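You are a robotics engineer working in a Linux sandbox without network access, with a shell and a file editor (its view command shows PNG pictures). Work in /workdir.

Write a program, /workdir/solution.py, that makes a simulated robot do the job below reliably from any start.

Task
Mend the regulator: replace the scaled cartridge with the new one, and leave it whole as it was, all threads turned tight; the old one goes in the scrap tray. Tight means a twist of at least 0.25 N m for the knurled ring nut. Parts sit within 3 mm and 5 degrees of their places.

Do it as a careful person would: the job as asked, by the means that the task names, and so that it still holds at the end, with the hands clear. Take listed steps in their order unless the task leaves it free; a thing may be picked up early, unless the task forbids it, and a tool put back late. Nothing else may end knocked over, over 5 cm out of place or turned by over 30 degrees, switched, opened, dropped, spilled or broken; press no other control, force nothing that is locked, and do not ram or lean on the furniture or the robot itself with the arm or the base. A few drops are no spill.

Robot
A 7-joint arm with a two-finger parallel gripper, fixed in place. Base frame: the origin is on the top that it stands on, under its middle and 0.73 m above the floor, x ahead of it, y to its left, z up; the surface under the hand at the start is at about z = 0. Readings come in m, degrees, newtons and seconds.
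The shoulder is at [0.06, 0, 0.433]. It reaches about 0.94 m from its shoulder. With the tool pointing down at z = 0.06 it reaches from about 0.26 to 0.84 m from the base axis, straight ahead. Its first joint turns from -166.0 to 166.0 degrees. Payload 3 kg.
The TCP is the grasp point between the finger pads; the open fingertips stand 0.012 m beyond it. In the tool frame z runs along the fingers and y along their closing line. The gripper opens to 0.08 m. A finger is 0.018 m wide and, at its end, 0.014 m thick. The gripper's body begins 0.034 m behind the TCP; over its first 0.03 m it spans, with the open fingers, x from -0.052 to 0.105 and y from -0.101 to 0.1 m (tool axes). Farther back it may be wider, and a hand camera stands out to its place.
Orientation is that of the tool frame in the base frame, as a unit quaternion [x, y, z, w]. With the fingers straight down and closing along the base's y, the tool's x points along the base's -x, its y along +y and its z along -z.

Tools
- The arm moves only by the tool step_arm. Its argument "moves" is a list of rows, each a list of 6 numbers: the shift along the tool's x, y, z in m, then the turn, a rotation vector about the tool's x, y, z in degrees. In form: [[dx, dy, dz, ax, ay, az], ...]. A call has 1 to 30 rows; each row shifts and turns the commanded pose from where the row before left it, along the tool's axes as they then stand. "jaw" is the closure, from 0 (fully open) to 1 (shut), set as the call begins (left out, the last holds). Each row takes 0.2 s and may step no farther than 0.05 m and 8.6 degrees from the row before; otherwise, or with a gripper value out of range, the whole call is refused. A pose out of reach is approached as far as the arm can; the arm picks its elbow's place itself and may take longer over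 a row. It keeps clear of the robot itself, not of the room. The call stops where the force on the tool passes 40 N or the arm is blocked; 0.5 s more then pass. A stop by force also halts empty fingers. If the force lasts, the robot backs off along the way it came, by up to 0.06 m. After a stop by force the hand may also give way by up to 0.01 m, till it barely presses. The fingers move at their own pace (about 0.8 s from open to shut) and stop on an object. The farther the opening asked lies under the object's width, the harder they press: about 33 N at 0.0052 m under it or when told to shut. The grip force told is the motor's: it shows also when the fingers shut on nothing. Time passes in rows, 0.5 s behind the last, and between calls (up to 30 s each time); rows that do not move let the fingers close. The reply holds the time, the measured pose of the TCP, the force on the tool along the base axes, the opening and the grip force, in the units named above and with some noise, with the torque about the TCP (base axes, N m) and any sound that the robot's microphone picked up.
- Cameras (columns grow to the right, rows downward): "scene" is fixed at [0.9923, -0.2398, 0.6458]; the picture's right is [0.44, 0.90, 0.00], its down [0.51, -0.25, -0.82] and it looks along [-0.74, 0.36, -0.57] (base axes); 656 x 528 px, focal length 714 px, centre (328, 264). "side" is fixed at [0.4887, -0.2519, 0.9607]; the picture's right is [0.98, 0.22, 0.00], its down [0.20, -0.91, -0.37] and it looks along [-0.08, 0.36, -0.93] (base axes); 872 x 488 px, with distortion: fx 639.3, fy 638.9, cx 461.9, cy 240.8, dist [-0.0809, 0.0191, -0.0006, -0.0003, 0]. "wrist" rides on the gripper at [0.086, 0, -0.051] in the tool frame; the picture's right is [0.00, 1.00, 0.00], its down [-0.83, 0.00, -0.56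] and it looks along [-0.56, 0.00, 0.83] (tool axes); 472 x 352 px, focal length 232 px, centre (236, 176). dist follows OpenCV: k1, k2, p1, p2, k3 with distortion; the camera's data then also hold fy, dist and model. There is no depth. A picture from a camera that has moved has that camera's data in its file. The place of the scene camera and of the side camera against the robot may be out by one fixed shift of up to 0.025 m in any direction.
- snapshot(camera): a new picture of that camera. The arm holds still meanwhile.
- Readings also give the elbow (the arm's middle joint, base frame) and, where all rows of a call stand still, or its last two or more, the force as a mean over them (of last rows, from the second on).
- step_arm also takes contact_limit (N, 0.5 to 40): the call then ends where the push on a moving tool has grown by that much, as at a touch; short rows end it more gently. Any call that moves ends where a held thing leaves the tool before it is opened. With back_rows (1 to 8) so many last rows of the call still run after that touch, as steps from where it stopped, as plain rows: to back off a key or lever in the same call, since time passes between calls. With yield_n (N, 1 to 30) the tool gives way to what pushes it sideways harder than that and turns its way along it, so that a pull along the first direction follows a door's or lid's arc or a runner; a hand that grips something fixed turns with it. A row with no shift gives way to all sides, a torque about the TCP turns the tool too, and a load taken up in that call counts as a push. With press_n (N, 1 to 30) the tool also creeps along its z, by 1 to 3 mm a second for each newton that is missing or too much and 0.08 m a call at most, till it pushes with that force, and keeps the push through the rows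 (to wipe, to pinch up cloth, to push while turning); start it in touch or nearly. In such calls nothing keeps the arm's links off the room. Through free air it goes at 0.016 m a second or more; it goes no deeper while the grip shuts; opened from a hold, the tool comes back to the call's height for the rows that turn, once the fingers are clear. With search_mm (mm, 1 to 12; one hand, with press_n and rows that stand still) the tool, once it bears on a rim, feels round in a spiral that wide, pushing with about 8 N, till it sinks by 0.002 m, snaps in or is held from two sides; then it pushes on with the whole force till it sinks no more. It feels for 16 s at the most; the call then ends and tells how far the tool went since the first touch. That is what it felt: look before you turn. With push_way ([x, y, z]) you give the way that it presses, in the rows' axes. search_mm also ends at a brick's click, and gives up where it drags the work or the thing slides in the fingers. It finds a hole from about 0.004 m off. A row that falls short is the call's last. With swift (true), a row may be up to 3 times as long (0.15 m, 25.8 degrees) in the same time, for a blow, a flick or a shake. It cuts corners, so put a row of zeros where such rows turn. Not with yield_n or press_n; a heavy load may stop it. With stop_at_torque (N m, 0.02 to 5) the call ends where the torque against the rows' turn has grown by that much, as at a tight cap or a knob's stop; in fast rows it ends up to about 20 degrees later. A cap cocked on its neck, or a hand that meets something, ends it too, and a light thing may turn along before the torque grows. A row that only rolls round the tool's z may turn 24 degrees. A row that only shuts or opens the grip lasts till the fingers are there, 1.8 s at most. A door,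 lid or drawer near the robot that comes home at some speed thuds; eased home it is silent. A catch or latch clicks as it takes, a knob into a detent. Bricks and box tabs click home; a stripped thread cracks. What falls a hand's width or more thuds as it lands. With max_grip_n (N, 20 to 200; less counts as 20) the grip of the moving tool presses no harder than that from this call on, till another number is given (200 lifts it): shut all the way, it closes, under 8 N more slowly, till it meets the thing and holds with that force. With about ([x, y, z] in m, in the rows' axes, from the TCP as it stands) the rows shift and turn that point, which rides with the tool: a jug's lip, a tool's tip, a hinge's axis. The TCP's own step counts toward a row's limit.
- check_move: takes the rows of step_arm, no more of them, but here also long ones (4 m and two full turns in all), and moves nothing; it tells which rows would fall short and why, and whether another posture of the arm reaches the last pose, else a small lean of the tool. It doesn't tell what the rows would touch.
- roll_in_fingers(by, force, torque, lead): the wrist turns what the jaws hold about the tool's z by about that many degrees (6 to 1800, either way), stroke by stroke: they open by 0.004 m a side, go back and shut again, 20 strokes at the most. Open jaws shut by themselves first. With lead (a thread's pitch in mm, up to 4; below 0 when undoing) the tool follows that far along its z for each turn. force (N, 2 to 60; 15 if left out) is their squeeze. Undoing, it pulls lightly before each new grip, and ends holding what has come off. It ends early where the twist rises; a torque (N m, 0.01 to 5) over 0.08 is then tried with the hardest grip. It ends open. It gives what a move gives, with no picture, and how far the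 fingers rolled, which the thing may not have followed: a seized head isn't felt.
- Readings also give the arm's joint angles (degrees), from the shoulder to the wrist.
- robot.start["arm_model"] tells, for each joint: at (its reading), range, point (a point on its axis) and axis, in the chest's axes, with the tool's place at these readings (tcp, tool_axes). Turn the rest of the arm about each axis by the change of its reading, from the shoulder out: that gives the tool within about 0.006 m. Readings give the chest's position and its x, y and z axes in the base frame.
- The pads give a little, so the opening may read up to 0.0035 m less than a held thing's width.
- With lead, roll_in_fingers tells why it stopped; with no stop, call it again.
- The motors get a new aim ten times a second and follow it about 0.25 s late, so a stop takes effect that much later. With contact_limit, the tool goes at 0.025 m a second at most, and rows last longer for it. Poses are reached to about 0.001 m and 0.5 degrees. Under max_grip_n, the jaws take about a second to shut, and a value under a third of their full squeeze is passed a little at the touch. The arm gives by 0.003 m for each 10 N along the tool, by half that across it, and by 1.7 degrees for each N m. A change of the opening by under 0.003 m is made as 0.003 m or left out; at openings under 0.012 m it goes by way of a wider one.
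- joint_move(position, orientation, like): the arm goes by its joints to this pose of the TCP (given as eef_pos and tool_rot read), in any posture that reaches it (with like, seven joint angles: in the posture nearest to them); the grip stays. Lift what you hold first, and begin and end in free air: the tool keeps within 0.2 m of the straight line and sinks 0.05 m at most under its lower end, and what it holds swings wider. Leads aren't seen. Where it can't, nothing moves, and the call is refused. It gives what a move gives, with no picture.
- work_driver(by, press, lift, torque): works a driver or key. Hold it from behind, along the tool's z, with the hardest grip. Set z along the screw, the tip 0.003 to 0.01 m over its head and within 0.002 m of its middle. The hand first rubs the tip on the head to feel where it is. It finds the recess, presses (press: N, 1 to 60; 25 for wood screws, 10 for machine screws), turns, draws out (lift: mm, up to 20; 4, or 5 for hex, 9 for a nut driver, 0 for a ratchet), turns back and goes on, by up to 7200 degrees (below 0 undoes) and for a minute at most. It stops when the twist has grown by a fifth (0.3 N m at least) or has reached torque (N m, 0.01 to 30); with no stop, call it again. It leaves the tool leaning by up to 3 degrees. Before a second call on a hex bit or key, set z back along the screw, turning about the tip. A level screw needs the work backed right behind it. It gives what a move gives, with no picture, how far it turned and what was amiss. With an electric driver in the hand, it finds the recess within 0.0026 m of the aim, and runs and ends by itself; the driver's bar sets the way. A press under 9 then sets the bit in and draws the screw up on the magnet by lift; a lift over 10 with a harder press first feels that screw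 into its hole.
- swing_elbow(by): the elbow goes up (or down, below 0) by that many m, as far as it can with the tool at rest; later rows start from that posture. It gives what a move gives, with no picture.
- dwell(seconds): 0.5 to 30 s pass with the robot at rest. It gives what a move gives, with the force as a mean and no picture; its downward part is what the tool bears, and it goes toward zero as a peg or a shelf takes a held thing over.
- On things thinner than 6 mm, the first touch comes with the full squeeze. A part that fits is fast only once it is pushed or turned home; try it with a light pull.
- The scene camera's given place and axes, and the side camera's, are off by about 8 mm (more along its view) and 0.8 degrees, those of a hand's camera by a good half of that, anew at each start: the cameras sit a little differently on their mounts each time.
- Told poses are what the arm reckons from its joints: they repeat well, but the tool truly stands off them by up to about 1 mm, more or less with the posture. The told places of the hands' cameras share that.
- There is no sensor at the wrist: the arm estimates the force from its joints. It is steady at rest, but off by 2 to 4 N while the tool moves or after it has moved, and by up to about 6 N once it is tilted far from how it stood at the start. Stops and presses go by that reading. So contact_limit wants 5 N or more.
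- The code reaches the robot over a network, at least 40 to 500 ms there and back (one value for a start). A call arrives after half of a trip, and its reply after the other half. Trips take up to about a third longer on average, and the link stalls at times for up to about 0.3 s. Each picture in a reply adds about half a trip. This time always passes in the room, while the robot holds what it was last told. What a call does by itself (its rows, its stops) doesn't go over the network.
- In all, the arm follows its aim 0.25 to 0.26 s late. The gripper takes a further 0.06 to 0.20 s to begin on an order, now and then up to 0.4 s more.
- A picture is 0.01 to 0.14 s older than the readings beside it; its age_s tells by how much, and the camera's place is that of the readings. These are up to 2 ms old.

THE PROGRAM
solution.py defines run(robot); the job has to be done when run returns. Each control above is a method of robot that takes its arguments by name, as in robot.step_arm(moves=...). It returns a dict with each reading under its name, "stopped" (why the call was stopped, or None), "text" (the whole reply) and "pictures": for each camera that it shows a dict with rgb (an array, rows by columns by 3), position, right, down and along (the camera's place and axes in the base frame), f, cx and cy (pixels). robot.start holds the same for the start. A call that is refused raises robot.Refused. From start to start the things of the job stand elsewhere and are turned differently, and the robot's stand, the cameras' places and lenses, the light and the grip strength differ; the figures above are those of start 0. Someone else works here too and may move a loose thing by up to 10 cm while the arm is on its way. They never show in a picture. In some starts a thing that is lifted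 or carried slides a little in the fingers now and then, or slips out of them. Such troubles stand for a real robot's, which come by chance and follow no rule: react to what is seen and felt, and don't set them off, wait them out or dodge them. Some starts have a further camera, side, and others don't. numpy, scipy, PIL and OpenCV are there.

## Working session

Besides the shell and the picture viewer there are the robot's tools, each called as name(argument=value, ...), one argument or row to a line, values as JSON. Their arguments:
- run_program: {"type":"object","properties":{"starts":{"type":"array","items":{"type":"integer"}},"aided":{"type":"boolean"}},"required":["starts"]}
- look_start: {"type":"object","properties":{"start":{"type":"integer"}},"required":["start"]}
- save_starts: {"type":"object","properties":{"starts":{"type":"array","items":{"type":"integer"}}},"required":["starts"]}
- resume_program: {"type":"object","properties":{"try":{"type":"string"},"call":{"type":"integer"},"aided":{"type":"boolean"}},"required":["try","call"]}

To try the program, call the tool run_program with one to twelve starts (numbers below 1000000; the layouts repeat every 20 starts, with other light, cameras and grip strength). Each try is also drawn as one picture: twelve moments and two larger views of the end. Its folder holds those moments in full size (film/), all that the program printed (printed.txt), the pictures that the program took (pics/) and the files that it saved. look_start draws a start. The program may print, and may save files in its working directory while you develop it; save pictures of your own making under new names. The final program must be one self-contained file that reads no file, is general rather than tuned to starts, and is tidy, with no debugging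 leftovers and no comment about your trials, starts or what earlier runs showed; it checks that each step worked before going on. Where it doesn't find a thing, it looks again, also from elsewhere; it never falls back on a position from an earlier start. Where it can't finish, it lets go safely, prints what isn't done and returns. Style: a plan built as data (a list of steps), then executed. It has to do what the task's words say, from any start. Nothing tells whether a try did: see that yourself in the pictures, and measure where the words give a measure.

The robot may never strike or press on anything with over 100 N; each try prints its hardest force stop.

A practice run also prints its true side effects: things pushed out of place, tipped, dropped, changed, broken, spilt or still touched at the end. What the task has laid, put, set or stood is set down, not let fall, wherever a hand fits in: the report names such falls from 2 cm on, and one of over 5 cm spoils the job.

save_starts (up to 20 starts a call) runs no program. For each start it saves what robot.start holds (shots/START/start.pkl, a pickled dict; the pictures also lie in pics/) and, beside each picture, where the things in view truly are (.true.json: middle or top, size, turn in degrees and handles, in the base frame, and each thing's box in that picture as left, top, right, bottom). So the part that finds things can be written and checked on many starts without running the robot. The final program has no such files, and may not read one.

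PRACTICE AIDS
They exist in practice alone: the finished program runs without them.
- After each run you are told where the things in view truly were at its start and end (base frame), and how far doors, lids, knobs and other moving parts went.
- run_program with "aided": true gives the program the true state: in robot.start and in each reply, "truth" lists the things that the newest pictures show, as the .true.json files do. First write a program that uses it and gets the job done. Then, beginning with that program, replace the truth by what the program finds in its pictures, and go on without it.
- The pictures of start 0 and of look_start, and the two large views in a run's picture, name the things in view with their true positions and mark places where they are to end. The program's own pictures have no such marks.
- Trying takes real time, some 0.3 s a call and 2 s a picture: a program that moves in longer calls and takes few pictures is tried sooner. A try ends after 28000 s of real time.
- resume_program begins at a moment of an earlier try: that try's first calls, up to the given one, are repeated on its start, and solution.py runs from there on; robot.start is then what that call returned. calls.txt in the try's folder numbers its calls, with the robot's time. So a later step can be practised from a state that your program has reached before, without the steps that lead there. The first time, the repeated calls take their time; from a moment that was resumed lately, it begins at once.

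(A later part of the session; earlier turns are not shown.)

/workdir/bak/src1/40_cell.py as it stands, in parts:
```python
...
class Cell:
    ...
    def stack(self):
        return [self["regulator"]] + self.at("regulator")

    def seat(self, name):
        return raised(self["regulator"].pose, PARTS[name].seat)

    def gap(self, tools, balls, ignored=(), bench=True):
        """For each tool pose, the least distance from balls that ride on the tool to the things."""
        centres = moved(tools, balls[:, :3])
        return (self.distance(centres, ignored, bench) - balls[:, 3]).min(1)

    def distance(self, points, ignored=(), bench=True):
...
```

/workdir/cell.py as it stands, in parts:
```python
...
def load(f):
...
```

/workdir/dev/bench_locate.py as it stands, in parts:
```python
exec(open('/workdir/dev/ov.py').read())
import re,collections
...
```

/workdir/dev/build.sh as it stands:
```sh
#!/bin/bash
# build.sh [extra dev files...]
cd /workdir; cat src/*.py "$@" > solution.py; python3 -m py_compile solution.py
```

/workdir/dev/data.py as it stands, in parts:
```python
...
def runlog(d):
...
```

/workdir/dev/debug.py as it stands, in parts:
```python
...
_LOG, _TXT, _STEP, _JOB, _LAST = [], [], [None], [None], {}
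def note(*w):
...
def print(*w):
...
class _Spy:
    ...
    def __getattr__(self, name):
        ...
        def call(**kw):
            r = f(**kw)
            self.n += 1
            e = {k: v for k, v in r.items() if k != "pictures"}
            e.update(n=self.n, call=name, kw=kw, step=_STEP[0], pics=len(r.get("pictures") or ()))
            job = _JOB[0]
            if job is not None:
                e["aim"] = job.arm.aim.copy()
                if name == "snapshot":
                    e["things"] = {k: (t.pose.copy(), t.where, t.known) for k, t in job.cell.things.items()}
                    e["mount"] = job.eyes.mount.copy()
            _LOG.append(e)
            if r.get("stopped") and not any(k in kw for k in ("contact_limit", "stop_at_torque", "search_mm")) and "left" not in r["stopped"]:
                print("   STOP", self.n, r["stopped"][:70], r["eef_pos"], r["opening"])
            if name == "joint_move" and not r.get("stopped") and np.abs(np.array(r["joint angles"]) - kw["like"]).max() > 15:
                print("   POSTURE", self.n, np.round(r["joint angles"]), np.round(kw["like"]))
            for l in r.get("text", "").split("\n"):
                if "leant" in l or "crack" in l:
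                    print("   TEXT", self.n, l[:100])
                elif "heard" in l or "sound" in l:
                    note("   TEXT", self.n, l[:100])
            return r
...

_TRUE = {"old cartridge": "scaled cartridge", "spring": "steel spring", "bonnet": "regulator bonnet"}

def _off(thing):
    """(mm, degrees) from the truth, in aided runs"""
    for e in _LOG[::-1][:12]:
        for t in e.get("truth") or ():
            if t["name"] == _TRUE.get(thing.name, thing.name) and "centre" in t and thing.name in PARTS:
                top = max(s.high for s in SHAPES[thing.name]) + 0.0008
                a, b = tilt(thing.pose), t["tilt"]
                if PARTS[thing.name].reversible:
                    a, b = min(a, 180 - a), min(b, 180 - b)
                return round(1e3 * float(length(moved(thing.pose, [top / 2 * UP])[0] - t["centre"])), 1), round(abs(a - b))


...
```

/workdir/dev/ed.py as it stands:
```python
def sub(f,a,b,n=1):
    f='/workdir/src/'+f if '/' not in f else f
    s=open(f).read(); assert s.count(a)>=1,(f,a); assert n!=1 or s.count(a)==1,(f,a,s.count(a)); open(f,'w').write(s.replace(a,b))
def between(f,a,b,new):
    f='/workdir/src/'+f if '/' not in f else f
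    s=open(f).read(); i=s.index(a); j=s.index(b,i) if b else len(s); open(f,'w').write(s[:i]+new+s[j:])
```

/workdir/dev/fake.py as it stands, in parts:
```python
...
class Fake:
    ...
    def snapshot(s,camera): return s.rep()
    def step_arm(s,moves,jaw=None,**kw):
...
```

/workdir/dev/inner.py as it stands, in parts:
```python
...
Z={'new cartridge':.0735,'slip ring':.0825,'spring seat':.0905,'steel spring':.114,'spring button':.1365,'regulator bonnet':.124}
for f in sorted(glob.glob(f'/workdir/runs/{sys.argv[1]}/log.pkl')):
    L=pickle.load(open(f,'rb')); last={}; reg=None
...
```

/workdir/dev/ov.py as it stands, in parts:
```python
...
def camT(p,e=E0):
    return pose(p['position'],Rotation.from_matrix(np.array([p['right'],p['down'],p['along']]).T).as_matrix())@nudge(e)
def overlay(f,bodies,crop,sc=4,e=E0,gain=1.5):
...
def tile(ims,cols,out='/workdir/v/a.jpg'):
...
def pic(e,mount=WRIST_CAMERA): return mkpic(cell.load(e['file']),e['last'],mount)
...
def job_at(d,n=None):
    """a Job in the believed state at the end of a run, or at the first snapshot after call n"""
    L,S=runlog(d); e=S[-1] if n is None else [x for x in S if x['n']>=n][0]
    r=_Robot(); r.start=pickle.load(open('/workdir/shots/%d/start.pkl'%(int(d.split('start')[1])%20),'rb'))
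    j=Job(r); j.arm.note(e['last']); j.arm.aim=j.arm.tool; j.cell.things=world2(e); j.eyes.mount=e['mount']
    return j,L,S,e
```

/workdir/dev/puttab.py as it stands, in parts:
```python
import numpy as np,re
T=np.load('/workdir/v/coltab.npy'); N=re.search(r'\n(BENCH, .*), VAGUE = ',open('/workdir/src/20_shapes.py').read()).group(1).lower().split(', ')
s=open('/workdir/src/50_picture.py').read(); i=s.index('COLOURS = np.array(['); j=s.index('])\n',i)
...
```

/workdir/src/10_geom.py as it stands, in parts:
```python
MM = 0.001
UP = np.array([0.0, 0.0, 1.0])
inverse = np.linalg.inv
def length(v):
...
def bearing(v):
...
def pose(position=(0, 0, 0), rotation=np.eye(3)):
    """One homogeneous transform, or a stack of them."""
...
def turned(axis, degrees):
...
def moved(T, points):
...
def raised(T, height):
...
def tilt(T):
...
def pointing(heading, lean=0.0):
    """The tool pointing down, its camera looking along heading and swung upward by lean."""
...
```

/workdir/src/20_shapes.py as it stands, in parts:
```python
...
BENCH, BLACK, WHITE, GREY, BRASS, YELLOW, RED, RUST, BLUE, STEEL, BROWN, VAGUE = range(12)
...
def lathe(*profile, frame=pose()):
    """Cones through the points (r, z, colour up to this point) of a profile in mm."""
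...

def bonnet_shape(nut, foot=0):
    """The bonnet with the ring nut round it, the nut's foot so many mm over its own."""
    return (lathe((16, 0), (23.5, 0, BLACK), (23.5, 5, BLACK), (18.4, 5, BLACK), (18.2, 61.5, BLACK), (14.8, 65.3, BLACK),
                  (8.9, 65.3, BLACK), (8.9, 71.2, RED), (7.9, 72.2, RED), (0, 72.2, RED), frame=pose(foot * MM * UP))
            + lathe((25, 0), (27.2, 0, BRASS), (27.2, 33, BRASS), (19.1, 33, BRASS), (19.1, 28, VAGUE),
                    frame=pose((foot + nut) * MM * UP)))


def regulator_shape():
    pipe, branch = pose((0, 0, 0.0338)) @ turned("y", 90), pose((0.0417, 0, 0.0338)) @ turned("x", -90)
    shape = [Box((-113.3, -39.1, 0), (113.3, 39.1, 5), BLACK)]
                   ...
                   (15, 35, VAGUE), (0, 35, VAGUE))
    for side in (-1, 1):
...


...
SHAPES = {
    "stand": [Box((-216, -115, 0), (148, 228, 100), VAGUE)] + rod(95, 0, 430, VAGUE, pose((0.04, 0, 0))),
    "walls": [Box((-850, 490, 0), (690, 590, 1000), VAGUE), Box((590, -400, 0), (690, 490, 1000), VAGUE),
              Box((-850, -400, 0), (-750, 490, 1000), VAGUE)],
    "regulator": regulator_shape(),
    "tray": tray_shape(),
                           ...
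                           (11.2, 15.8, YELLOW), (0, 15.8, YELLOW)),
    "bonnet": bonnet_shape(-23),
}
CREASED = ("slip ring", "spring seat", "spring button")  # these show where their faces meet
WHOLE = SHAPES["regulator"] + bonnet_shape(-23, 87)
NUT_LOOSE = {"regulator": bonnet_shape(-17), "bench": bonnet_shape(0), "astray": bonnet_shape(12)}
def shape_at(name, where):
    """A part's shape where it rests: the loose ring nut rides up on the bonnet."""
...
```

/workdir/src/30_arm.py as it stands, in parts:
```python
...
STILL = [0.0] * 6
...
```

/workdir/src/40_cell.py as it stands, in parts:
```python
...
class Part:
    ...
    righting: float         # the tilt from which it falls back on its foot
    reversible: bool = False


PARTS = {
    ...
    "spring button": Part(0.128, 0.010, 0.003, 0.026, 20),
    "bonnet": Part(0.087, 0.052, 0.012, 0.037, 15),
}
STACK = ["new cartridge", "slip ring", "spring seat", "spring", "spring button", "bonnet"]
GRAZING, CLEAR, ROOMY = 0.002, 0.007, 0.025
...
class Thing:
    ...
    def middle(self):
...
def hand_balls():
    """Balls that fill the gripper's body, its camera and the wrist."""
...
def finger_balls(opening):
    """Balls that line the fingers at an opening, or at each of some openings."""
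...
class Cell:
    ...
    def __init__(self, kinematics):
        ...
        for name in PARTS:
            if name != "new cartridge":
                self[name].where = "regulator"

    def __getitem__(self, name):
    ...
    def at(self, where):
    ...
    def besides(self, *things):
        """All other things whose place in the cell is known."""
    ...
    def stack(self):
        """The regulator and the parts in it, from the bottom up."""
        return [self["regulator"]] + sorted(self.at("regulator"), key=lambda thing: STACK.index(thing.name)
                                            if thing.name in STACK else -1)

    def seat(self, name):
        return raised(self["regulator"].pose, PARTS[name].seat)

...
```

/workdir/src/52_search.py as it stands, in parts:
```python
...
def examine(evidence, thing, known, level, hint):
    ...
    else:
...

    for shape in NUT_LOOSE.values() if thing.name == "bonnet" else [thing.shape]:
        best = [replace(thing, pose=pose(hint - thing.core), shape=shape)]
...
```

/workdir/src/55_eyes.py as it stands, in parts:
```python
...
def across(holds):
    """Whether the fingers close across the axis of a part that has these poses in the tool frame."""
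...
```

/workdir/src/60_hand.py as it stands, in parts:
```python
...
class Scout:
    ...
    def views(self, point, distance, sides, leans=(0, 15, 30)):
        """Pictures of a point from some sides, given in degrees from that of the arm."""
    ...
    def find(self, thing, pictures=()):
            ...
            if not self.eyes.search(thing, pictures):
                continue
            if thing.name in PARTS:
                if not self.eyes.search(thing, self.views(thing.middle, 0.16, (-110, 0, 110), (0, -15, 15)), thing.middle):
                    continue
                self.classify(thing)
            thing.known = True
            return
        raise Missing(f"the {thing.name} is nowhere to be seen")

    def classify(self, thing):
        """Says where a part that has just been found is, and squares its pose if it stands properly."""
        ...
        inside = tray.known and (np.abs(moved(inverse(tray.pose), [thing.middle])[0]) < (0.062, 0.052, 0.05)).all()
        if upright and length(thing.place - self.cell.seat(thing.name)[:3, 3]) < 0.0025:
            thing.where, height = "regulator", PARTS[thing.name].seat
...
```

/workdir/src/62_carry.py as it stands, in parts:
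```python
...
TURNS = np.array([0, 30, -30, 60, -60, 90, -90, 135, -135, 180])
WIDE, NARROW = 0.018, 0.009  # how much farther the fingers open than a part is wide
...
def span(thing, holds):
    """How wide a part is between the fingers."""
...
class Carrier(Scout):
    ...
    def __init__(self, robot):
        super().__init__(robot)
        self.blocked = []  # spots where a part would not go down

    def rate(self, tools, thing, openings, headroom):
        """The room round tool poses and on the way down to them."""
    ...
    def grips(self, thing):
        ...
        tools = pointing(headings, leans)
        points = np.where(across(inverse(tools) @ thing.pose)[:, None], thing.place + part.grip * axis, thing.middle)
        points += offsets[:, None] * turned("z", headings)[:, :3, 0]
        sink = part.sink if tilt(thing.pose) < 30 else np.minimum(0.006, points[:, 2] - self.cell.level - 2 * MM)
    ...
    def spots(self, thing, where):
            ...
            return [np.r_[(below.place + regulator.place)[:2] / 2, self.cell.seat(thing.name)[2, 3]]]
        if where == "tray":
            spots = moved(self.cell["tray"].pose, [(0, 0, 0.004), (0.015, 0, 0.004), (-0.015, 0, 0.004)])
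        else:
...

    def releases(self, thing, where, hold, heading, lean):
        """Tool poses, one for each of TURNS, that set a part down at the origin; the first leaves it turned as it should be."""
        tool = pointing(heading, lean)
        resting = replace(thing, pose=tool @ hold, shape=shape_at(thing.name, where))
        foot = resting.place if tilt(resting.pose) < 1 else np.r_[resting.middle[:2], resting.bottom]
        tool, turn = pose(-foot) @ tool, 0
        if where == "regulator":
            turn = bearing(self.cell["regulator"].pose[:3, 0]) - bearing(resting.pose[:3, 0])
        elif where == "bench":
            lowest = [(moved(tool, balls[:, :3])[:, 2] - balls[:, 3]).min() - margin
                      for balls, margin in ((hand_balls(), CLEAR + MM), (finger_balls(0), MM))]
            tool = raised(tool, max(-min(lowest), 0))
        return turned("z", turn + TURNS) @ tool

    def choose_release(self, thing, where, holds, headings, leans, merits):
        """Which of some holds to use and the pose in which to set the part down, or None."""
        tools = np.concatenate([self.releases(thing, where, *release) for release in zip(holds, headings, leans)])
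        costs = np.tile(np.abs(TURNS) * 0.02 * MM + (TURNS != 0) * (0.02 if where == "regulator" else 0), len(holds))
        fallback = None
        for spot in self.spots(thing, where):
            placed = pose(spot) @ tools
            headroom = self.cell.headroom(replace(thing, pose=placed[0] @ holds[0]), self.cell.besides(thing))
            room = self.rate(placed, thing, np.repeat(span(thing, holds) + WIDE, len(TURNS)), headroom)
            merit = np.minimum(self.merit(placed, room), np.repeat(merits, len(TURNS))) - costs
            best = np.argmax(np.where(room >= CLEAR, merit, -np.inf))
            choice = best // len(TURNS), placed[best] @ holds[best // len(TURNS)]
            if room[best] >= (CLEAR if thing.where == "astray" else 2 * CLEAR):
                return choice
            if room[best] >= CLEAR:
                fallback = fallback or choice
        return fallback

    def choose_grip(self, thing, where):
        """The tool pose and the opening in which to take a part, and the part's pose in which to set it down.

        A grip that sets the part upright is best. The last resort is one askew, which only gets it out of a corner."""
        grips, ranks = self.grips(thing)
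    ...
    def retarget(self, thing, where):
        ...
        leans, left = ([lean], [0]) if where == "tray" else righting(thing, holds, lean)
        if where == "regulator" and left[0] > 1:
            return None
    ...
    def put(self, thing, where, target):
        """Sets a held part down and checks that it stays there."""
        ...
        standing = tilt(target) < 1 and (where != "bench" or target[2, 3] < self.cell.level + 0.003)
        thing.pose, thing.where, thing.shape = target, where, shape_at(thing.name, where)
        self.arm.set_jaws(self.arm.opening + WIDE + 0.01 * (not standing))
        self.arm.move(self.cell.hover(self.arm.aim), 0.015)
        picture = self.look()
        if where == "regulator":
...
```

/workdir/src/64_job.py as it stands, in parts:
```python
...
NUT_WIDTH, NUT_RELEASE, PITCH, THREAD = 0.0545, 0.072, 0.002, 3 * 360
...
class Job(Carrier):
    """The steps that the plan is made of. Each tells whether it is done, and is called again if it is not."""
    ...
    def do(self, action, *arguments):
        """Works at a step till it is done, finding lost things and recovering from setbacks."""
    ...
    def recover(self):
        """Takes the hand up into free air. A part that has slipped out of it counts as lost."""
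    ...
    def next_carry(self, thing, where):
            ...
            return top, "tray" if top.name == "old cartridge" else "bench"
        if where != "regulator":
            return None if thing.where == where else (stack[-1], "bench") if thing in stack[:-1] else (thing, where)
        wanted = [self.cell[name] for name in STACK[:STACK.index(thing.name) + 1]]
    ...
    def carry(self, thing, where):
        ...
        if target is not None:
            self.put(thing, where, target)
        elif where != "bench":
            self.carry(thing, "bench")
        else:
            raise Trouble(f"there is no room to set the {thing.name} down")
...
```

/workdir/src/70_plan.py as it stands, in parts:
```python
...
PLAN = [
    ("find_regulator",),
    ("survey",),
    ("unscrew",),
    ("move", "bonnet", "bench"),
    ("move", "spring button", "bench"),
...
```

```bash
cd /workdir
cat > dev/mkres.py <<'EOF'
"""mkres.py RUN N [body.py]: writes dev/res.py, which restores the believed state of RUN at the snapshot at/after call N"""
import sys,base64
exec(open('/workdir/dev/ov.py').read())
d='/workdir/runs/'+sys.argv[1]; n=int(sys.argv[2])
L,S=runlog(d); e=[x for x in S if x['n']>=n][0]
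st=pickle.load(open('/workdir/shots/%d/start.pkl'%(int(d.split('start')[1])%20),'rb'))
w=json.load(open(d+'/pics/000_wrist.json')) if glob.glob(d+'/pics/000_wrist.json') else st['pictures']['wrist']
start={k:v for k,v in st.items() if k not in('pictures','truth')}; start['pictures']={'wrist':{k:np.array(w[k]).tolist() for k in('position','right','down','along')}}
state=dict(start=start,things={k:(T.tolist(),a,bool(b)) for k,(T,a,b) in e['things'].items()},mount=e['mount'].tolist(),step=e['step'])
body=open(sys.argv[3]).read() if len(sys.argv)>3 else '''
    job.recover()
    for step in PLAN[PLAN.index(tuple(S["step"])):][:STEPS]:
        try:
            job.do(*step)
        except (Trouble, robot.Refused) as trouble:
            print("Stopped", step, trouble)
            return
    print("Done")
'''
open('/workdir/dev/res.py','w').write(f'''

STEPS = 1


def _run(robot):
    import json
    S = json.loads({json.dumps(state,default=lambda o:np.array(o).tolist())!r})
    now, robot.start = robot.start, S["start"]
    job = Job(robot)
    _STEP[0] = tuple(S["step"])
    for k, (T, where, known) in S["things"].items():
        t = job.cell[k]
        t.pose, t.where, t.known, t.shape = np.array(T), where, known, shape_at(k, where)
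    job.eyes.mount, job.nut_turned = np.array(S["mount"]), THREAD
    job.arm.note(now if "eef_pos" in now else robot.step_arm(moves=[STILL]))
    job.arm.aim = job.arm.tool
{body}''')
EOF
cat > /tmp/body.py <<'EOF'
    job.recover()
    T = {t["name"]: t for t in robot.snapshot(camera="scene")["truth"] + robot.snapshot(camera="wrist")["truth"]}
    job.cell["bonnet"].where = "nowhere"
    for n in ("knurled ring nut", "regulator bonnet"):
        job.views(np.array(T[n]["centre"]), 0.17, (-110, 0, 110, 180), (0, -15, 15))
EOF
OMP_NUM_THREADS=1 python3 dev/mkres.py 033_start124 82 /tmp/body.py && dev/build.sh dev/debug.py dev/res.py; tail -3 runs/035_start124/calls.txt | cut -c1-150; ls runs/033_start124/pics | head -5
```

```text
86 205.3 s step_arm
87 205.3 s snapshot
88 205.4 s snapshot
000_scene.json
000_scene.png
000_side.json
000_side.png
000_wrist.json
```

resume_program(
  try="035_start124",
  call=86,
  aided=true,
)

```text
start 124: the program ran to its end; ended at 244 s after 23 calls; force stops 0; side effects: none; picture: runs/043_start124/film.png
truly, at the start (base frame, m): new cartridge middle [0.592, -0.182, 0.039], turned -180.0 degrees; regulator bonnet middle [0.392, -0.173, 0.124], turned -45.0 degrees; knurled ring nut middle [0.392, -0.173, 0.08], turned -45.0 degrees; scrap top [0.284, 0.075, 0.004], turned -63.0 degrees
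truly, at the end (base frame, m): new cartridge middle [0.592, -0.182, 0.039], turned -180.0 degrees; slip ring middle [0.393, -0.173, 0.083], turned -45.0 degrees; spring seat middle [0.393, -0.173, 0.091], turned -45.0 degrees; steel spring middle [0.393, -0.173, 0.114], turned -45.0 degrees; spring button middle [0.393, -0.173, 0.137], turned -45.0 degrees; regulator bonnet middle [0.26, -0.313, 0.021], turned -43.0 degrees; knurled ring nut middle [0.326, -0.285, 0.028], turned 134.0 degrees; scaled cartridge middle [0.393, -0.173, 0.074], turned -45.0 degrees; scrap top [0.284, 0.075, 0.004], turned -63.0 degrees; scrap tray middle [0.284, 0.075, 0.015], turned -63.0 degrees
   twists searches 0
```

resume_program(
  try="036_start124",
  call=86,
  aided=true,
)

```text
start 124: the program ran to its end; ended at 251 s after 27 calls; force stops 0; side effects: none; picture: runs/044_start124/film.png
truly, at the start (base frame, m): new cartridge middle [0.592, -0.182, 0.039], turned -180.0 degrees; regulator bonnet middle [0.392, -0.173, 0.124], turned -45.0 degrees; knurled ring nut middle [0.392, -0.173, 0.08], turned -45.0 degrees; scrap top [0.284, 0.075, 0.004], turned -63.0 degrees
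truly, at the end (base frame, m): new cartridge middle [0.592, -0.182, 0.039], turned -180.0 degrees; slip ring middle [0.392, -0.174, 0.083], turned -45.0 degrees; spring seat middle [0.392, -0.173, 0.091], turned -45.0 degrees; steel spring middle [0.393, -0.173, 0.114], turned -45.0 degrees; regulator bonnet middle [0.322, -0.233, 0.023], turned -49.0 degrees; knurled ring nut middle [0.346, -0.211, 0.027], turned 131.0 degrees; scaled cartridge middle [0.392, -0.173, 0.074], turned -45.0 degrees; scrap top [0.284, 0.075, 0.004], turned -63.0 degrees; scrap tray middle [0.284, 0.075, 0.015], turned -63.0 degrees; burner jacket middle [-0.093, -0.225, 0.047], turned 45.0 degrees
   twists searches 0
```

resume_program(
  try="042_start124",
  call=86,
  aided=true,
)

```text
start 124: the program ran to its end; ended at 240 s after 23 calls; force stops 0; side effects: none; picture: runs/045_start124/film.png
truly, at the start (base frame, m): new cartridge middle [0.592, -0.182, 0.039], turned -180.0 degrees; regulator bonnet middle [0.392, -0.173, 0.124], turned -45.0 degrees; knurled ring nut middle [0.392, -0.173, 0.08], turned -45.0 degrees; scrap top [0.284, 0.075, 0.004], turned -63.0 degrees
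truly, at the end (base frame, m): new cartridge middle [0.592, -0.182, 0.039], turned -180.0 degrees; slip ring middle [0.392, -0.173, 0.083], turned -45.0 degrees; spring seat middle [0.393, -0.172, 0.091], turned -45.0 degrees; steel spring middle [0.393, -0.172, 0.114], turned -45.0 degrees; spring button middle [0.393, -0.173, 0.137], turned -48.0 degrees; regulator bonnet middle [0.307, -0.256, 0.035], turned -20.0 degrees; knurled ring nut middle [0.31, -0.252, 0.017], turned -157.0 degrees; scaled cartridge middle [0.393, -0.173, 0.074], turned -45.0 degrees; scrap top [0.284, 0.075, 0.004], turned -63.0 degrees; scrap tray middle [0.284, 0.075, 0.015], turned -63.0 degrees
   twists searches 0
```

```bash
cd /workdir && cat > /tmp/t.py <<'EOF'
exec(open('/workdir/dev/ov.py').read())
import os
def rl(d):
    L=pickle.load(open(d+'/log.pkl','rb'))
    fs=sorted(glob.glob(d+'/pics/*_wrist.png'),key=lambda f:int(f.split('/')[-1].split('_')[0]))
    S=[];last=None
    for e in L:
        if 'eef_pos' in e: last=e
        elif e['call']=='snapshot' and e['kw']['camera']=='wrist':
            e['last']=last; e['T']={t['name']:t for t in e.get('truth',[])}; S.append(e)
    for e,f in zip(S[::-1],fs[::-1]): e['file']=f
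    return L,S
ims=[]
for d in ('043','044','045'):
    L,S=rl(f'/workdir/runs/{d}_start124')
    for i,e in enumerate(S[1:]):
        if d!='043' and i>=4: break
        p=pic(e,e['mount']); im=cv2.getRectSubPix(p.rgb[...,::-1].copy(),(160,160),(236,176))
        ims.append(cv2.resize(np.clip(im*230/np.percentile(im,98),0,255).astype(np.uint8),(300,300),interpolation=cv2.INTER_CUBIC))
tile(ims,4)
EOF
OMP_NUM_THREADS=1 python3 /tmp/t.py && echo ok; ls runs/043_start124/pics | wc -l
```

```text
ok
20
```

View /workdir/v/a.jpg

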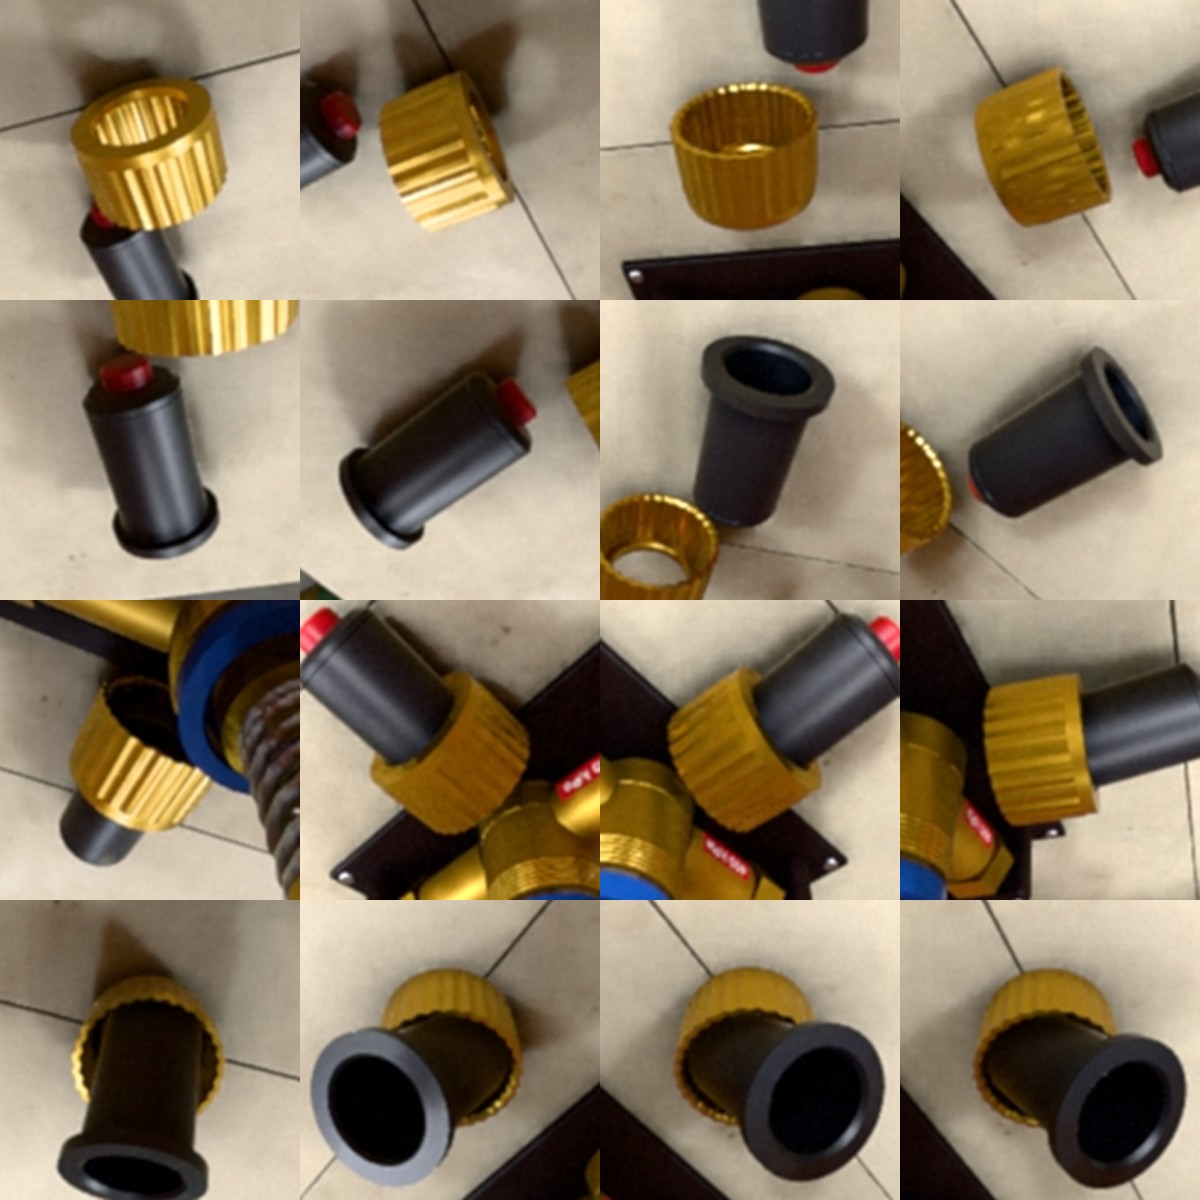

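```bash
cd /workdir && cat > /tmp/e.py <<'EOF'
exec(open('/workdir/dev/ed.py').read())
between('20_shapes.py','def bonnet_shape(','def regulator_shape','''def bare_bonnet_shape(frame=pose()):
    return lathe((0, 60), (16, 60, BLACK), (16, 0, BLACK), (23.5, 0, BLACK), (23.5, 5, BLACK), (18.4, 5, BLACK),
                 (18.2, 61.5, BLACK), (14.8, 65.3, BLACK), (8.9, 65.3, BLACK), (8.9, 71.2, RED), (7.9, 72.2, RED),
                 (0, 72.2, RED), frame=frame)


def nut_shape(inside, frame=pose()):
    return lathe((25.3, 0), (27.2, 0, BRASS), (27.2, 33, BRASS), (19.1, 33, BRASS), (19.1, 28, inside),
                 (25.3, 28, inside), (25.3, 0, inside), frame=frame)


def bonnet_shape(nut, foot=0):
    """The bonnet with the ring nut round it, the nut's foot so many mm over its own."""
    return bare_bonnet_shape(pose(foot * MM * UP)) + nut_shape(VAGUE, pose((foot + nut) * MM * UP))


''')
sub('20_shapes.py','''    "bonnet": bonnet_shape(-23),
''','''    "bonnet": bonnet_shape(-23),
    "bare bonnet": bare_bonnet_shape(),
    "ring nut": nut_shape(BRASS),
''')
sub('20_shapes.py','CREASED = ("slip ring", "spring seat", "spring button")','CREASED = ("slip ring", "spring seat", "spring button", "ring nut")')
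sub('40_cell.py','''    reversible: bool = False
''','''    reversible: bool = False
    head_down_grip: float = None
''')
sub('40_cell.py','''    "bonnet": Part(0.087, 0.052, 0.012, 0.037, 15),
}
''','''    "bonnet": Part(0.087, 0.052, 0.012, 0.037, 25),
    "bare bonnet": Part(0.087, 0.052, 0.012, 0.037, 25, head_down_grip=0.02),
    "ring nut": Part(0.070, 0.020, -0.003, 0.0545, 35),
}
HALVES = ("bare bonnet", "ring nut")  # these count as one part, the bonnet, unless a fall has parted them
''')
sub('40_cell.py','''            if name != "new cartridge":
                self[name].where = "regulator"
''','''            self[name].where = "bench" if name == "new cartridge" else "nowhere" if name in HALVES else "regulator"
''')
between('40_cell.py','''        return [self["regulator"]] + sorted(''','    def seat(','''        return [self["regulator"]] + self.at("regulator")

    def exchange(self, gone, come):
        """Books some things in the stead of others; they are to be looked for where the first of those was."""
        for name in come:
            self[name].pose, self[name].where, self[name].known = self[gone[0]].pose, "astray", False
        for name in gone:
            self[name].where, self[name].known = "nowhere", False

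''')
sub('52_search.py','''    for shape in NUT_LOOSE.values() if thing.name == "bonnet" else [thing.shape]:''','''    for shape in (*NUT_LOOSE.values(), SHAPES["bare bonnet"]) if thing.name == "bonnet" else [thing.shape]:''')
sub('60_hand.py','''            thing.known = True
            return
''','''            thing.known = True
            if thing.name == "bonnet" and found is SHAPES["bare bonnet"]:
                self.cell.exchange(["bonnet"], HALVES)
            return
''')
sub('60_hand.py','''                    continue
                self.classify(thing)
            thing.known = True
            if thing.name == "bonnet" and found is SHAPES["bare bonnet"]:
                self.cell.exchange(["bonnet"], HALVES)
            return
''','''                    continue
                if thing.name == "bonnet" and thing.shape is SHAPES["bare bonnet"]:
                    self.cell.exchange(["bonnet"], HALVES)
                    return
                self.classify(thing)
            thing.known = True
            return
''')
sub('62_carry.py','''        points = np.where(across(inverse(tools) @ thing.pose)[:, None], thing.place + part.grip * axis, thing.middle)
''','''        height = tilt(thing.pose) > 120 and part.head_down_grip or part.grip
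        points = np.where(across(inverse(tools) @ thing.pose)[:, None], thing.place + height * axis, thing.middle)
''')
sub('62_carry.py','''        if where == "tray":
            spots = moved''','''        if where == "bare bonnet":
            return [self.cell[where].place + 0.015 * UP]  # any lower and the palm would meet the bonnet
        if where == "tray":
            spots = moved''')
sub('62_carry.py','''        if where == "regulator" and left[0] > 1:''','''        if where not in ("bench", "tray") and left[0] > 1:''')
sub('64_job.py','''        if where != "regulator":
            return None if''','''        if self.cell["bonnet"].where == "nowhere" and not set(HALVES) & {other.name for other in stack}:
            return self.cell["ring nut"], "bare bonnet"
        if where != "regulator":
            return None if''')
sub('64_job.py','''            self.put(thing, where, target)
        elif where''','''            self.put(thing, where, target)
            if where == "bare bonnet":
                self.cell.exchange(HALVES, ["bonnet"])
        elif where''')
sub('dev/debug.py'.replace('dev','/workdir/dev'),'"bonnet": "regulator bonnet"}','"bonnet": "regulator bonnet", "bare bonnet": "regulator bonnet", "ring nut": "knurled ring nut"}')
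sub('/workdir/dev/debug.py','for s in SHAPES[thing.name])','for s in SHAPES[thing.name] if thing.name != "bonnet" or s.colour == RED)')
EOF
python3 /tmp/e.py; grep -n "next_carry" -A16 src/64_job.py | sed -n 20,45p
```

```text
86-            return top, "tray" if top.name == "old cartridge" else "bench"
87-        if self.cell["bonnet"].where == "nowhere" and not set(HALVES) & {other.name for other in stack}:
88-            return self.cell["ring nut"], "bare bonnet"
89-        if where != "regulator":
90-            return None if thing.where == where else (stack[-1], "bench") if thing in stack[:-1] else (thing, where)
91-        wanted = [self.cell[name] for name in STACK[:STACK.index(thing.name) + 1]]
92-        if stack != wanted[:len(stack)]:
93-            return stack[-1], "bench"
94-        return None if stack == wanted else (wanted[len(stack)], "regulator")
95-
96-    def carry(self, thing, where):
97-        try:
```

```bash
cd /workdir && cat > /tmp/e.py <<'EOF'
exec(open('/workdir/dev/ed.py').read())
sub('64_job.py',''' and not set(HALVES) & {other.name for other in stack}:''',''':''')
sub('60_hand.py','''        if upright and length(thing.place - self''','''        if upright and thing.name not in HALVES and length(thing.place - self''')
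EOF
python3 /tmp/e.py; OMP_NUM_THREADS=1 python3 dev/mkres.py 033_start124 82 && dev/build.sh dev/debug.py dev/res.py
```

```text
(no output)
```

resume_program(
  try="035_start124",
  call=86,
  aided=true,
)

```text
start 124: the program ran to its end; ended at 784 s after 219 calls; force stops 0; side effects: none; picture: runs/046_start124/film.png
truly, at the start (base frame, m): new cartridge middle [0.592, -0.182, 0.039], turned -180.0 degrees; regulator bonnet middle [0.392, -0.173, 0.124], turned -45.0 degrees; knurled ring nut middle [0.392, -0.173, 0.08], turned -45.0 degrees; scrap top [0.284, 0.075, 0.004], turned -63.0 degrees
truly, at the end (base frame, m): new cartridge middle [0.592, -0.182, 0.039], turned -180.0 degrees; slip ring middle [0.393, -0.173, 0.083], turned -45.0 degrees; spring seat middle [0.393, -0.173, 0.091], turned -45.0 degrees; steel spring middle [0.393, -0.173, 0.114], turned -45.0 degrees; spring button middle [0.393, -0.173, 0.137], turned -45.0 degrees; regulator bonnet middle [0.328, -0.251, 0.037], turned -46.0 degrees; knurled ring nut middle [0.328, -0.251, 0.017], turned -94.0 degrees; scaled cartridge middle [0.393, -0.173, 0.074], turned -45.0 degrees; scrap top [0.284, 0.075, 0.004], turned -63.0 degrees; scrap tray middle [0.284, 0.075, 0.015], turned -63.0 degrees
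    14 found nowhere bonnet [0.78 1.97 1.  ] [236, -340, 23] tilt 94 off (0.6, 1)
    26 found astray bare bonnet [0.79 1.97 1.  ] [236, -340, 23] tilt 94 off (0.4, 1)
    40 found astray ring nut [0.76 2.14 1.  ] [314, -297, 28] tilt 90 off (0.8, 0)
    76 found bench ring nut [0.91 2.09 1.  ] [535, -52, 1] tilt 0 off (1.0, 0)
    109 found astray bare bonnet [0.84 2.08 1.  ] [246, -300, 23] tilt 94 off (0.4, 1)
    140 found astray bare bonnet [0.85 2.09 1.  ] [245, -277, 23] tilt 94 off (0.6, 1)
    183 found bench bare bonnet [0.91 1.87 1.  ] [328, -251, 1] tilt 0 off (0.5, 0)
    218 found bench bonnet [0.91 1.72 1.  ] [328, -251, 1] tilt 0 off (0.5, 0)
Done
   twists searches 0
```

resume_program(
  try="042_start124",
  call=86,
  aided=true,
)

```text
start 124: the program ran to its end; ended at 1321 s after 542 calls; force stops 0; side effects: none; picture: runs/047_start124/film.png
truly, at the start (base frame, m): new cartridge middle [0.592, -0.182, 0.039], turned -180.0 degrees; regulator bonnet middle [0.392, -0.173, 0.124], turned -45.0 degrees; knurled ring nut middle [0.392, -0.173, 0.08], turned -45.0 degrees; scrap top [0.284, 0.075, 0.004], turned -63.0 degrees
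truly, at the end (base frame, m): new cartridge middle [0.592, -0.182, 0.039], turned -180.0 degrees; slip ring middle [0.392, -0.173, 0.083], turned -45.0 degrees; spring seat middle [0.393, -0.172, 0.091], turned -45.0 degrees; steel spring middle [0.393, -0.172, 0.114], turned -45.0 degrees; spring button middle [0.393, -0.173, 0.137], turned -48.0 degrees; regulator bonnet middle [0.52, -0.046, 0.021], turned 108.0 degrees; knurled ring nut middle [0.308, -0.251, 0.017], turned -156.0 degrees; scaled cartridge middle [0.393, -0.173, 0.074], turned -45.0 degrees; scrap top [0.284, 0.075, 0.004], turned -63.0 degrees; scrap tray middle [0.284, 0.075, 0.015], turned -63.0 degrees; regulator leaflet middle [0.403, 0.271, 0.133], turned -39.0 degrees
    14 found nowhere bonnet [0.63 1.69 1.  ] [294, -270, 66] tilt 150 off (1.8, 2)
    26 found astray bare bonnet [0.67 1.68 1.  ] [294, -270, 66] tilt 150 off (1.4, 2)
    42 found astray ring nut [0.76 1.43 0.47] [310, -253, 34] tilt 180 off (1.0, 0)
    74 found astray bare bonnet [0.79 2.19 1.  ] [556, -31, 24] tilt 94 off (0.9, 1)
    104 found astray bare bonnet [0.76 2.18 1.  ] [559, -47, 24] tilt 94 off (0.5, 1)
    134 found astray bare bonnet [0.74 2.19 1.  ] [556, -38, 24] tilt 95 off (0.9, 0)
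    164 found astray bare bonnet [0.75 2.2  1.  ] [556, -37, 23] tilt 95 off (0.6, 0)
    194 found astray bare bonnet [0.79 2.22 1.  ] [556, -37, 24] tilt 95 off (0.5, 0)
    224 found astray bare bonnet [0.77 2.21 1.  ] [556, -37, 24] tilt 95 off (0.8, 0)
    254 found astray bare bonnet [0.77 2.18 1.  ] [556, -38, 24] tilt 95 off (0.7, 0)
    284 found astray bare bonnet [0.78 2.19 1.  ] [556, -38, 23] tilt 95 off (0.7, 0)
    314 found astray bare bonnet [0.81 2.22 1.  ] [556, -37, 23] tilt 95 off (0.8, 0)
    344 found astray bare bonnet [0.81 2.19 1.  ] [556, -37, 24] tilt 95 off (0.6, 0)
    374 found astray bare bonnet [0.78 2.22 1.  ] [556, -37, 24] tilt 95 off (0.7, 0)
    404 found astray bare bonnet [0.79 2.2  1.  ] [555, -38, 23] tilt 95 off (0.9, 0)
    434 found astray bare bonnet [0.8  2.24 1.  ] [556, -37, 23] tilt 95 off (0.7, 0)
    464 found astray bare bonnet [0.81 2.22 1.  ] [556, -38, 24] tilt 94 off (0.7, 1)
    494 found astray bare bonnet [0.77 2.18 1.  ] [556, -36, 24] tilt 94 off (0.6, 1)
    524 found astray bare bonnet [0.8  2.18 1.  ] [556, -39, 24] tilt 95 off (1.0, 0)
Stopped ('move', 'bonnet', 'bench') the parts do not stay where they are put
   twists searches 0
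```

resume_program(
  try="036_start124",
  call=86,
  aided=true,
)

```text
start 124: the program ran to its end; ended at 374 s after 50 calls; force stops 0; side effects: none; picture: runs/048_start124/film.png
truly, at the start (base frame, m): new cartridge middle [0.592, -0.182, 0.039], turned -180.0 degrees; regulator bonnet middle [0.392, -0.173, 0.124], turned -45.0 degrees; knurled ring nut middle [0.392, -0.173, 0.08], turned -45.0 degrees; scrap top [0.284, 0.075, 0.004], turned -63.0 degrees
truly, at the end (base frame, m): new cartridge middle [0.592, -0.182, 0.039], turned -180.0 degrees; slip ring middle [0.392, -0.174, 0.083], turned -45.0 degrees; spring seat middle [0.392, -0.173, 0.091], turned -45.0 degrees; steel spring middle [0.393, -0.173, 0.114], turned -45.0 degrees; spring button middle [0.393, -0.173, 0.137], turned -45.0 degrees; regulator bonnet middle [0.286, -0.288, 0.037], turned -92.0 degrees; knurled ring nut middle [0.286, -0.288, 0.017], turned 28.0 degrees; scaled cartridge middle [0.392, -0.173, 0.074], turned -45.0 degrees; scrap top [0.284, 0.075, 0.004], turned -63.0 degrees; scrap tray middle [0.284, 0.075, 0.015], turned -63.0 degrees
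    16 found astray bonnet [0.66 2.02 0.87] [358, -200, 28] tilt 92 BAD (13.4, 7)
      32 slide 8.5 bonnet
    49 found bench bonnet [0.9  1.72 1.  ] [286, -289, 1] tilt 0 off (0.6, 0)
Done
   twists searches 0
```

```bash
cd /workdir && grep -E " grip | down " runs/047_start124/log.txt | head -8; grep -E " grip | down " runs/046_start124/log.txt; python3 dev/log.py 047_start124 104 122 bonnet | sed -E 's/posi=.*like=\[[^]]*\]/JM/; s/orie=\[[^]]*\]//' | cut -c1-200
```

```text
    42 grip bare bonnet [-117.   -0.] 0.055  -> bench [ 0.555 -0.036  0.024] tilt 89 cpu 1.6
    59 down bare bonnet bench [-0.2  0.  -0.1] 
    74 grip bare bonnet [17. -0.] 0.055  -> bench [ 0.555 -0.036  0.024] tilt 94 cpu 1.4
    89 down bare bonnet bench [ 0.3 -0.1 -0.7] 
    104 grip bare bonnet [15. -0.] 0.055  -> bench [ 0.555 -0.037  0.024] tilt 94 cpu 1.6
    119 down bare bonnet bench [ 0.3 -0.1 -1. ] 
    134 grip bare bonnet [14. -0.] 0.055  -> bench [ 0.556 -0.038  0.024] tilt 95 cpu 1.5
    149 down bare bonnet bench [ 0.2  0.1 -1. ] 
    40 grip ring nut [-136.   -0.] 0.072  -> bench [ 0.528 -0.047  0.013] tilt 28 cpu 1.9
    57 down ring nut bench [-0.3  0.  -1.4] 
    76 grip bare bonnet [47. -0.] 0.055  -> bench [ 0.245 -0.297  0.024] tilt 94 cpu 0.9
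    93 down bare bonnet bench [ 0.3 -0.3 -1.4] 
    109 grip bare bonnet [18. -0.] 0.055  -> bench [ 0.244 -0.279  0.024] tilt 94 cpu 1.2
    124 down bare bonnet bench [ 0.1 -0.6 -0.9] 
    140 grip bare bonnet [167. -18.] 0.055  -> bench [ 0.274 -0.293  0.006] tilt 14 cpu 1.2
    156 down bare bonnet bench [ 1.1 -0.4 -0.1] 
    183 grip ring nut [45. -0.] 0.072  -> bare bonnet [ 0.328 -0.251  0.016] tilt 0 cpu 0.7
    200 down ring nut bare bonnet [ 0.4 -0.3 -5.3] 
104 snap [('bonnet', [0.523, -0.057, 0.021], 108.0, 95)]
105 JM  [0.5087, -0.0604, 0.1057] [15.1  0.1] err [-10.5  24.6 -30.7] F [-0.7, -0.7, 1.1] M 0.07 0.08 
106 move=1 jaw=0.31 [0.5086, -0.0605, 0.1056] [15.1  0.1] err [0.1 0.3 0.1] F [-0.7, -0.6, 1.1] M 0.07 0.055 
107 snap [('bonnet', [0.523, -0.057, 0.021], 108.0, 95)]
108 move=2 [0.5083, -0.0608, 0.0706] [15.1  0.2] err [-0.2  0.  -0. ] F [-0.2, -0.8, 0.9] M 0.17 0.055 
109 move=9 cont=8 [0.5088, -0.0606, 0.0259] [15.1  0.1] err [0.3 0.2 0.3] F [-0.9, -1.1, 0.4] M 0.1 0.055 
110 move=1 jaw=1.0 [0.5088, -0.0605, 0.0259] [15.1  0.1] err [0.3 0.3 0.3] F [-0.8, -1.1, 0.5] M 0.1 0.0365 
111 snap [('bonnet', [0.523, -0.056, 0.021], 108.0, 95)]
112 move=16 cont=12.0 [0.5088, -0.0607, 0.1009] [15.1  0.1] err [ 0.3  0.1 -0.5] F [-0.5, 0.8, -1.4] M 0.09 0.0365 
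113 snap [('bonnet', [0.523, -0.057, 0.096], 108.0, 95)]
114 move=2 [0.5083, -0.0607, 0.1413] [15.1  0.1] err [-0.2  0.1 -0.1] F [-0.2, -0.2, -1.1] M -0.03 0.0365 
115 JM  [0.506, -0.0505, 0.1418] [15.1  0.1] err [-2.5 10.3  0.4] F [0.9, 0.7, -0.6] M 0.14 0.0365 
116 move=2 [0.5058, -0.0508, 0.1016] [15.1  0.1] err [ 0.1 -0.3 -0.1] F [0.0, 0.1, 0.6] M 0.12 0.0365 
117 snap [('bonnet', [0.52, -0.047, 0.096], 108.0, 95)]
118 move=1 [0.5056, -0.0508, 0.1018] [15.1  0.1] err [-0.1 -0.3  0.1] F [-0.2, 0.1, 0.4] M 0.12 0.0365 
119 move=17 cont=8 [0.506, -0.0507, 0.0257] [15.1  0.1] err [ 0.3 -0.1  4. ] F [0.7, 1.2, 1.4] M 0.07 0.0365 stopped in row 17: the force on the tool changed b
120 move=1 jaw=0.19 [0.506, -0.0506, 0.0256] [15.1  0.1] err [ 0.3 -0.  -0.1] F [0.6, 1.2, 0.5] M 0.07 0.0645 
121 move=6 [0.5057, -0.0503, 0.105] [15.1  0.1] err [ 0.   0.2 -0.5] F [-0.3, -0.1, 0.5] M 0.1 0.0645 
122 snap [('bonnet', [0.52, -0.047, 0.021], 108.0, 95)]
```

```bash
cd /workdir && cat > /tmp/e.py <<'EOF'
exec(open('/workdir/dev/ed.py').read())
between('62_carry.py','    def releases(','    def choose_grip','''    def releases(self, thing, where, hold, heading, lean):
        """Tool poses, one for each of TURNS, that set a part down at the origin, and what each costs in room.

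        A part goes back turned as it was. One that stays lying is easiest to right with its head away from the arm."""
        tool, regulator = pointing(heading, lean), self.cell["regulator"]
        resting = replace(thing, pose=tool @ hold, shape=shape_at(thing.name, where))
        foot = resting.place if tilt(resting.pose) < 1 else np.r_[resting.middle[:2], resting.bottom]
        tool, turn, costs = pose(-foot) @ tool, 0, np.abs(TURNS) * 0.02 * MM
        if where == "regulator":
            turn, costs = bearing(regulator.pose[:3, 0]) - bearing(resting.pose[:3, 0]), costs + ROOMY * (TURNS != 0)
        elif where == "bench":
            lowest = [(moved(tool, balls[:, :3])[:, 2] - balls[:, 3]).min() - margin
                      for balls, margin in ((hand_balls(), CLEAR + MM), (finger_balls(0), MM))]
            tool = raised(tool, max(-min(lowest), 0))
            if 45 < tilt(resting.pose) < 135:
                turn, costs = bearing(regulator.place) - bearing(resting.pose[:3, 2]), 10 * costs
        return turned("z", turn + TURNS) @ tool, costs

    def choose_release(self, thing, where, holds, headings, leans, merits):
        """Which of some holds to use and the pose in which to set the part down, or None."""
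        releases = [self.releases(thing, where, *release) for release in zip(holds, headings, leans)]
        (tools, costs), fallback = map(np.concatenate, zip(*releases)), None
        for spot in self.spots(thing, where):
            placed = pose(spot) @ tools
            headroom = self.cell.headroom(replace(thing, pose=placed[0] @ holds[0]), self.cell.besides(thing))
            room = self.rate(placed, thing, np.repeat(span(thing, holds) + WIDE, len(TURNS)), headroom)
            merit = np.minimum(self.merit(placed, room), np.repeat(merits, len(TURNS))) - costs
            best = np.argmax(np.where(room >= CLEAR, merit, -np.inf))
            choice = best // len(TURNS), placed[best] @ holds[best // len(TURNS)]
            if room[best] >= (CLEAR if thing.where == "astray" else 2 * CLEAR):
                return choice
            if room[best] >= CLEAR:
                fallback = fallback or choice
        return fallback

''')
sub('62_carry.py','''        thing.pose, thing.where, thing.shape = target, where, shape_at(thing.name, where)
''','''        thing.pose, thing.where, thing.shape = target, where, shape_at(thing.name, where)
        if tilt(target) > 45:
            self.blocked.append(thing.middle)
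''')
sub('62_carry.py','# spots where a part would not go down','# spots on the bench that are not to be used again')
EOF
python3 /tmp/e.py; dev/build.sh dev/debug.py dev/res.py
```

```text
(no output)
```

resume_program(
  try="042_start124",
  call=86,
  aided=true,
)

```text
start 124: the program ran to its end; ended at 819 s after 237 calls; force stops 0; side effects: none; picture: runs/049_start124/film.png
truly, at the start (base frame, m): new cartridge middle [0.592, -0.182, 0.039], turned -180.0 degrees; regulator bonnet middle [0.392, -0.173, 0.124], turned -45.0 degrees; knurled ring nut middle [0.392, -0.173, 0.08], turned -45.0 degrees; scrap top [0.284, 0.075, 0.004], turned -63.0 degrees
truly, at the end (base frame, m): new cartridge middle [0.592, -0.182, 0.039], turned -180.0 degrees; slip ring middle [0.392, -0.173, 0.083], turned -45.0 degrees; regulator bonnet middle [0.458, -0.364, 0.037], turned -24.0 degrees; knurled ring nut middle [0.458, -0.364, 0.017], turned -40.0 degrees; scaled cartridge middle [0.393, -0.173, 0.074], turned -45.0 degrees; scrap top [0.284, 0.075, 0.004], turned -63.0 degrees
    14 found nowhere bonnet [0.64 1.66 1.  ] [294, -270, 66] tilt 150 off (1.5, 2)
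    26 found astray bare bonnet [0.64 1.68 1.  ] [294, -270, 66] tilt 151 off (1.5, 3)
    42 found astray ring nut [0.68 0.97 0.43] [310, -253, 34] tilt 180 off (1.3, 0)
   53 ('bonnet', 'bench') the hand did not get through: there is no clear way
    75 found astray bare bonnet [0.75 2.14 1.  ] [501, -60, 23] tilt 94 off (0.8, 1)
    107 found astray bare bonnet [0.81 2.04 1.  ] [489, -31, 24] tilt 94 off (1.2, 0)
    137 found bench bare bonnet [0.92 2.11 1.  ] [457, -366, 1] tilt 0 off (1.9, 0)
    169 found astray ring nut [0.74 2.16 1.  ] [259, -288, 28] tilt 90 off (0.9, 0)
    205 found bench ring nut [0.88 1.77 1.  ] [307, -346, 1] tilt 0 off (0.7, 0)
    236 found bench bonnet [0.89 1.75 1.  ] [458, -364, 1] tilt 0 off (0.4, 0)
Done
   twists searches 0
```

resume_program(
  try="041_start124",
  call=86,
  aided=true,
)

```text
start 124: the program ran to its end; ended at 896 s after 261 calls; force stops 0; side effects: none; picture: runs/050_start124/film.png
truly, at the start (base frame, m): new cartridge middle [0.592, -0.182, 0.039], turned -180.0 degrees; regulator bonnet middle [0.392, -0.173, 0.124], turned -45.0 degrees; knurled ring nut middle [0.392, -0.173, 0.08], turned -45.0 degrees; scrap top [0.284, 0.075, 0.004], turned -63.0 degrees
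truly, at the end (base frame, m): new cartridge middle [0.592, -0.182, 0.039], turned -180.0 degrees; slip ring middle [0.393, -0.172, 0.083], turned -48.0 degrees; spring seat middle [0.393, -0.172, 0.091], turned -45.0 degrees; spring button middle [0.55, -0.114, 0.009], turned 123.0 degrees; regulator bonnet middle [0.447, -0.354, 0.037], turned 16.0 degrees; knurled ring nut middle [0.447, -0.353, 0.017], turned -37.0 degrees; scaled cartridge middle [0.393, -0.173, 0.074], turned -45.0 degrees; scrap top [0.284, 0.075, 0.004], turned -63.0 degrees
    16 found nowhere bonnet [0.71 1.09 0.88] [323, -254, 66] tilt 149 off (0.8, 2)
    42 found astray bare bonnet [0.53 1.25 1.  ] [324, -255, 67] tilt 153 off (1.4, 6)
    58 found astray ring nut [0.71 1.08 0.45] [342, -241, 34] tilt 180 off (0.8, 0)
   69 ('bonnet', 'bench') the hand did not get through: there is no clear way
    91 found astray bare bonnet [0.73 2.14 1.  ] [501, -57, 23] tilt 94 off (0.6, 1)
    123 found astray bare bonnet [0.86 2.02 1.  ] [488, -32, 23] tilt 94 off (1.3, 1)
    163 found bench bare bonnet [0.93 1.8  1.  ] [447, -355, 1] tilt 0 off (0.8, 0)
    193 found astray ring nut [0.78 2.23 1.  ] [261, -297, 28] tilt 90 off (0.5, 0)
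   POSTURE 217 [-49.   1. -21. 155.   1.  24. -95.] [-69.   1.   0. 155.  -0.  24. -94.]
    229 found bench ring nut [0.91 1.91 1.  ] [279, -344, 1] tilt 0 off (1.0, 0)
    260 found bench bonnet [0.9  1.76 1.  ] [447, -354, 1] tilt 0 off (0.4, 0)
Done
   twists searches 0
```

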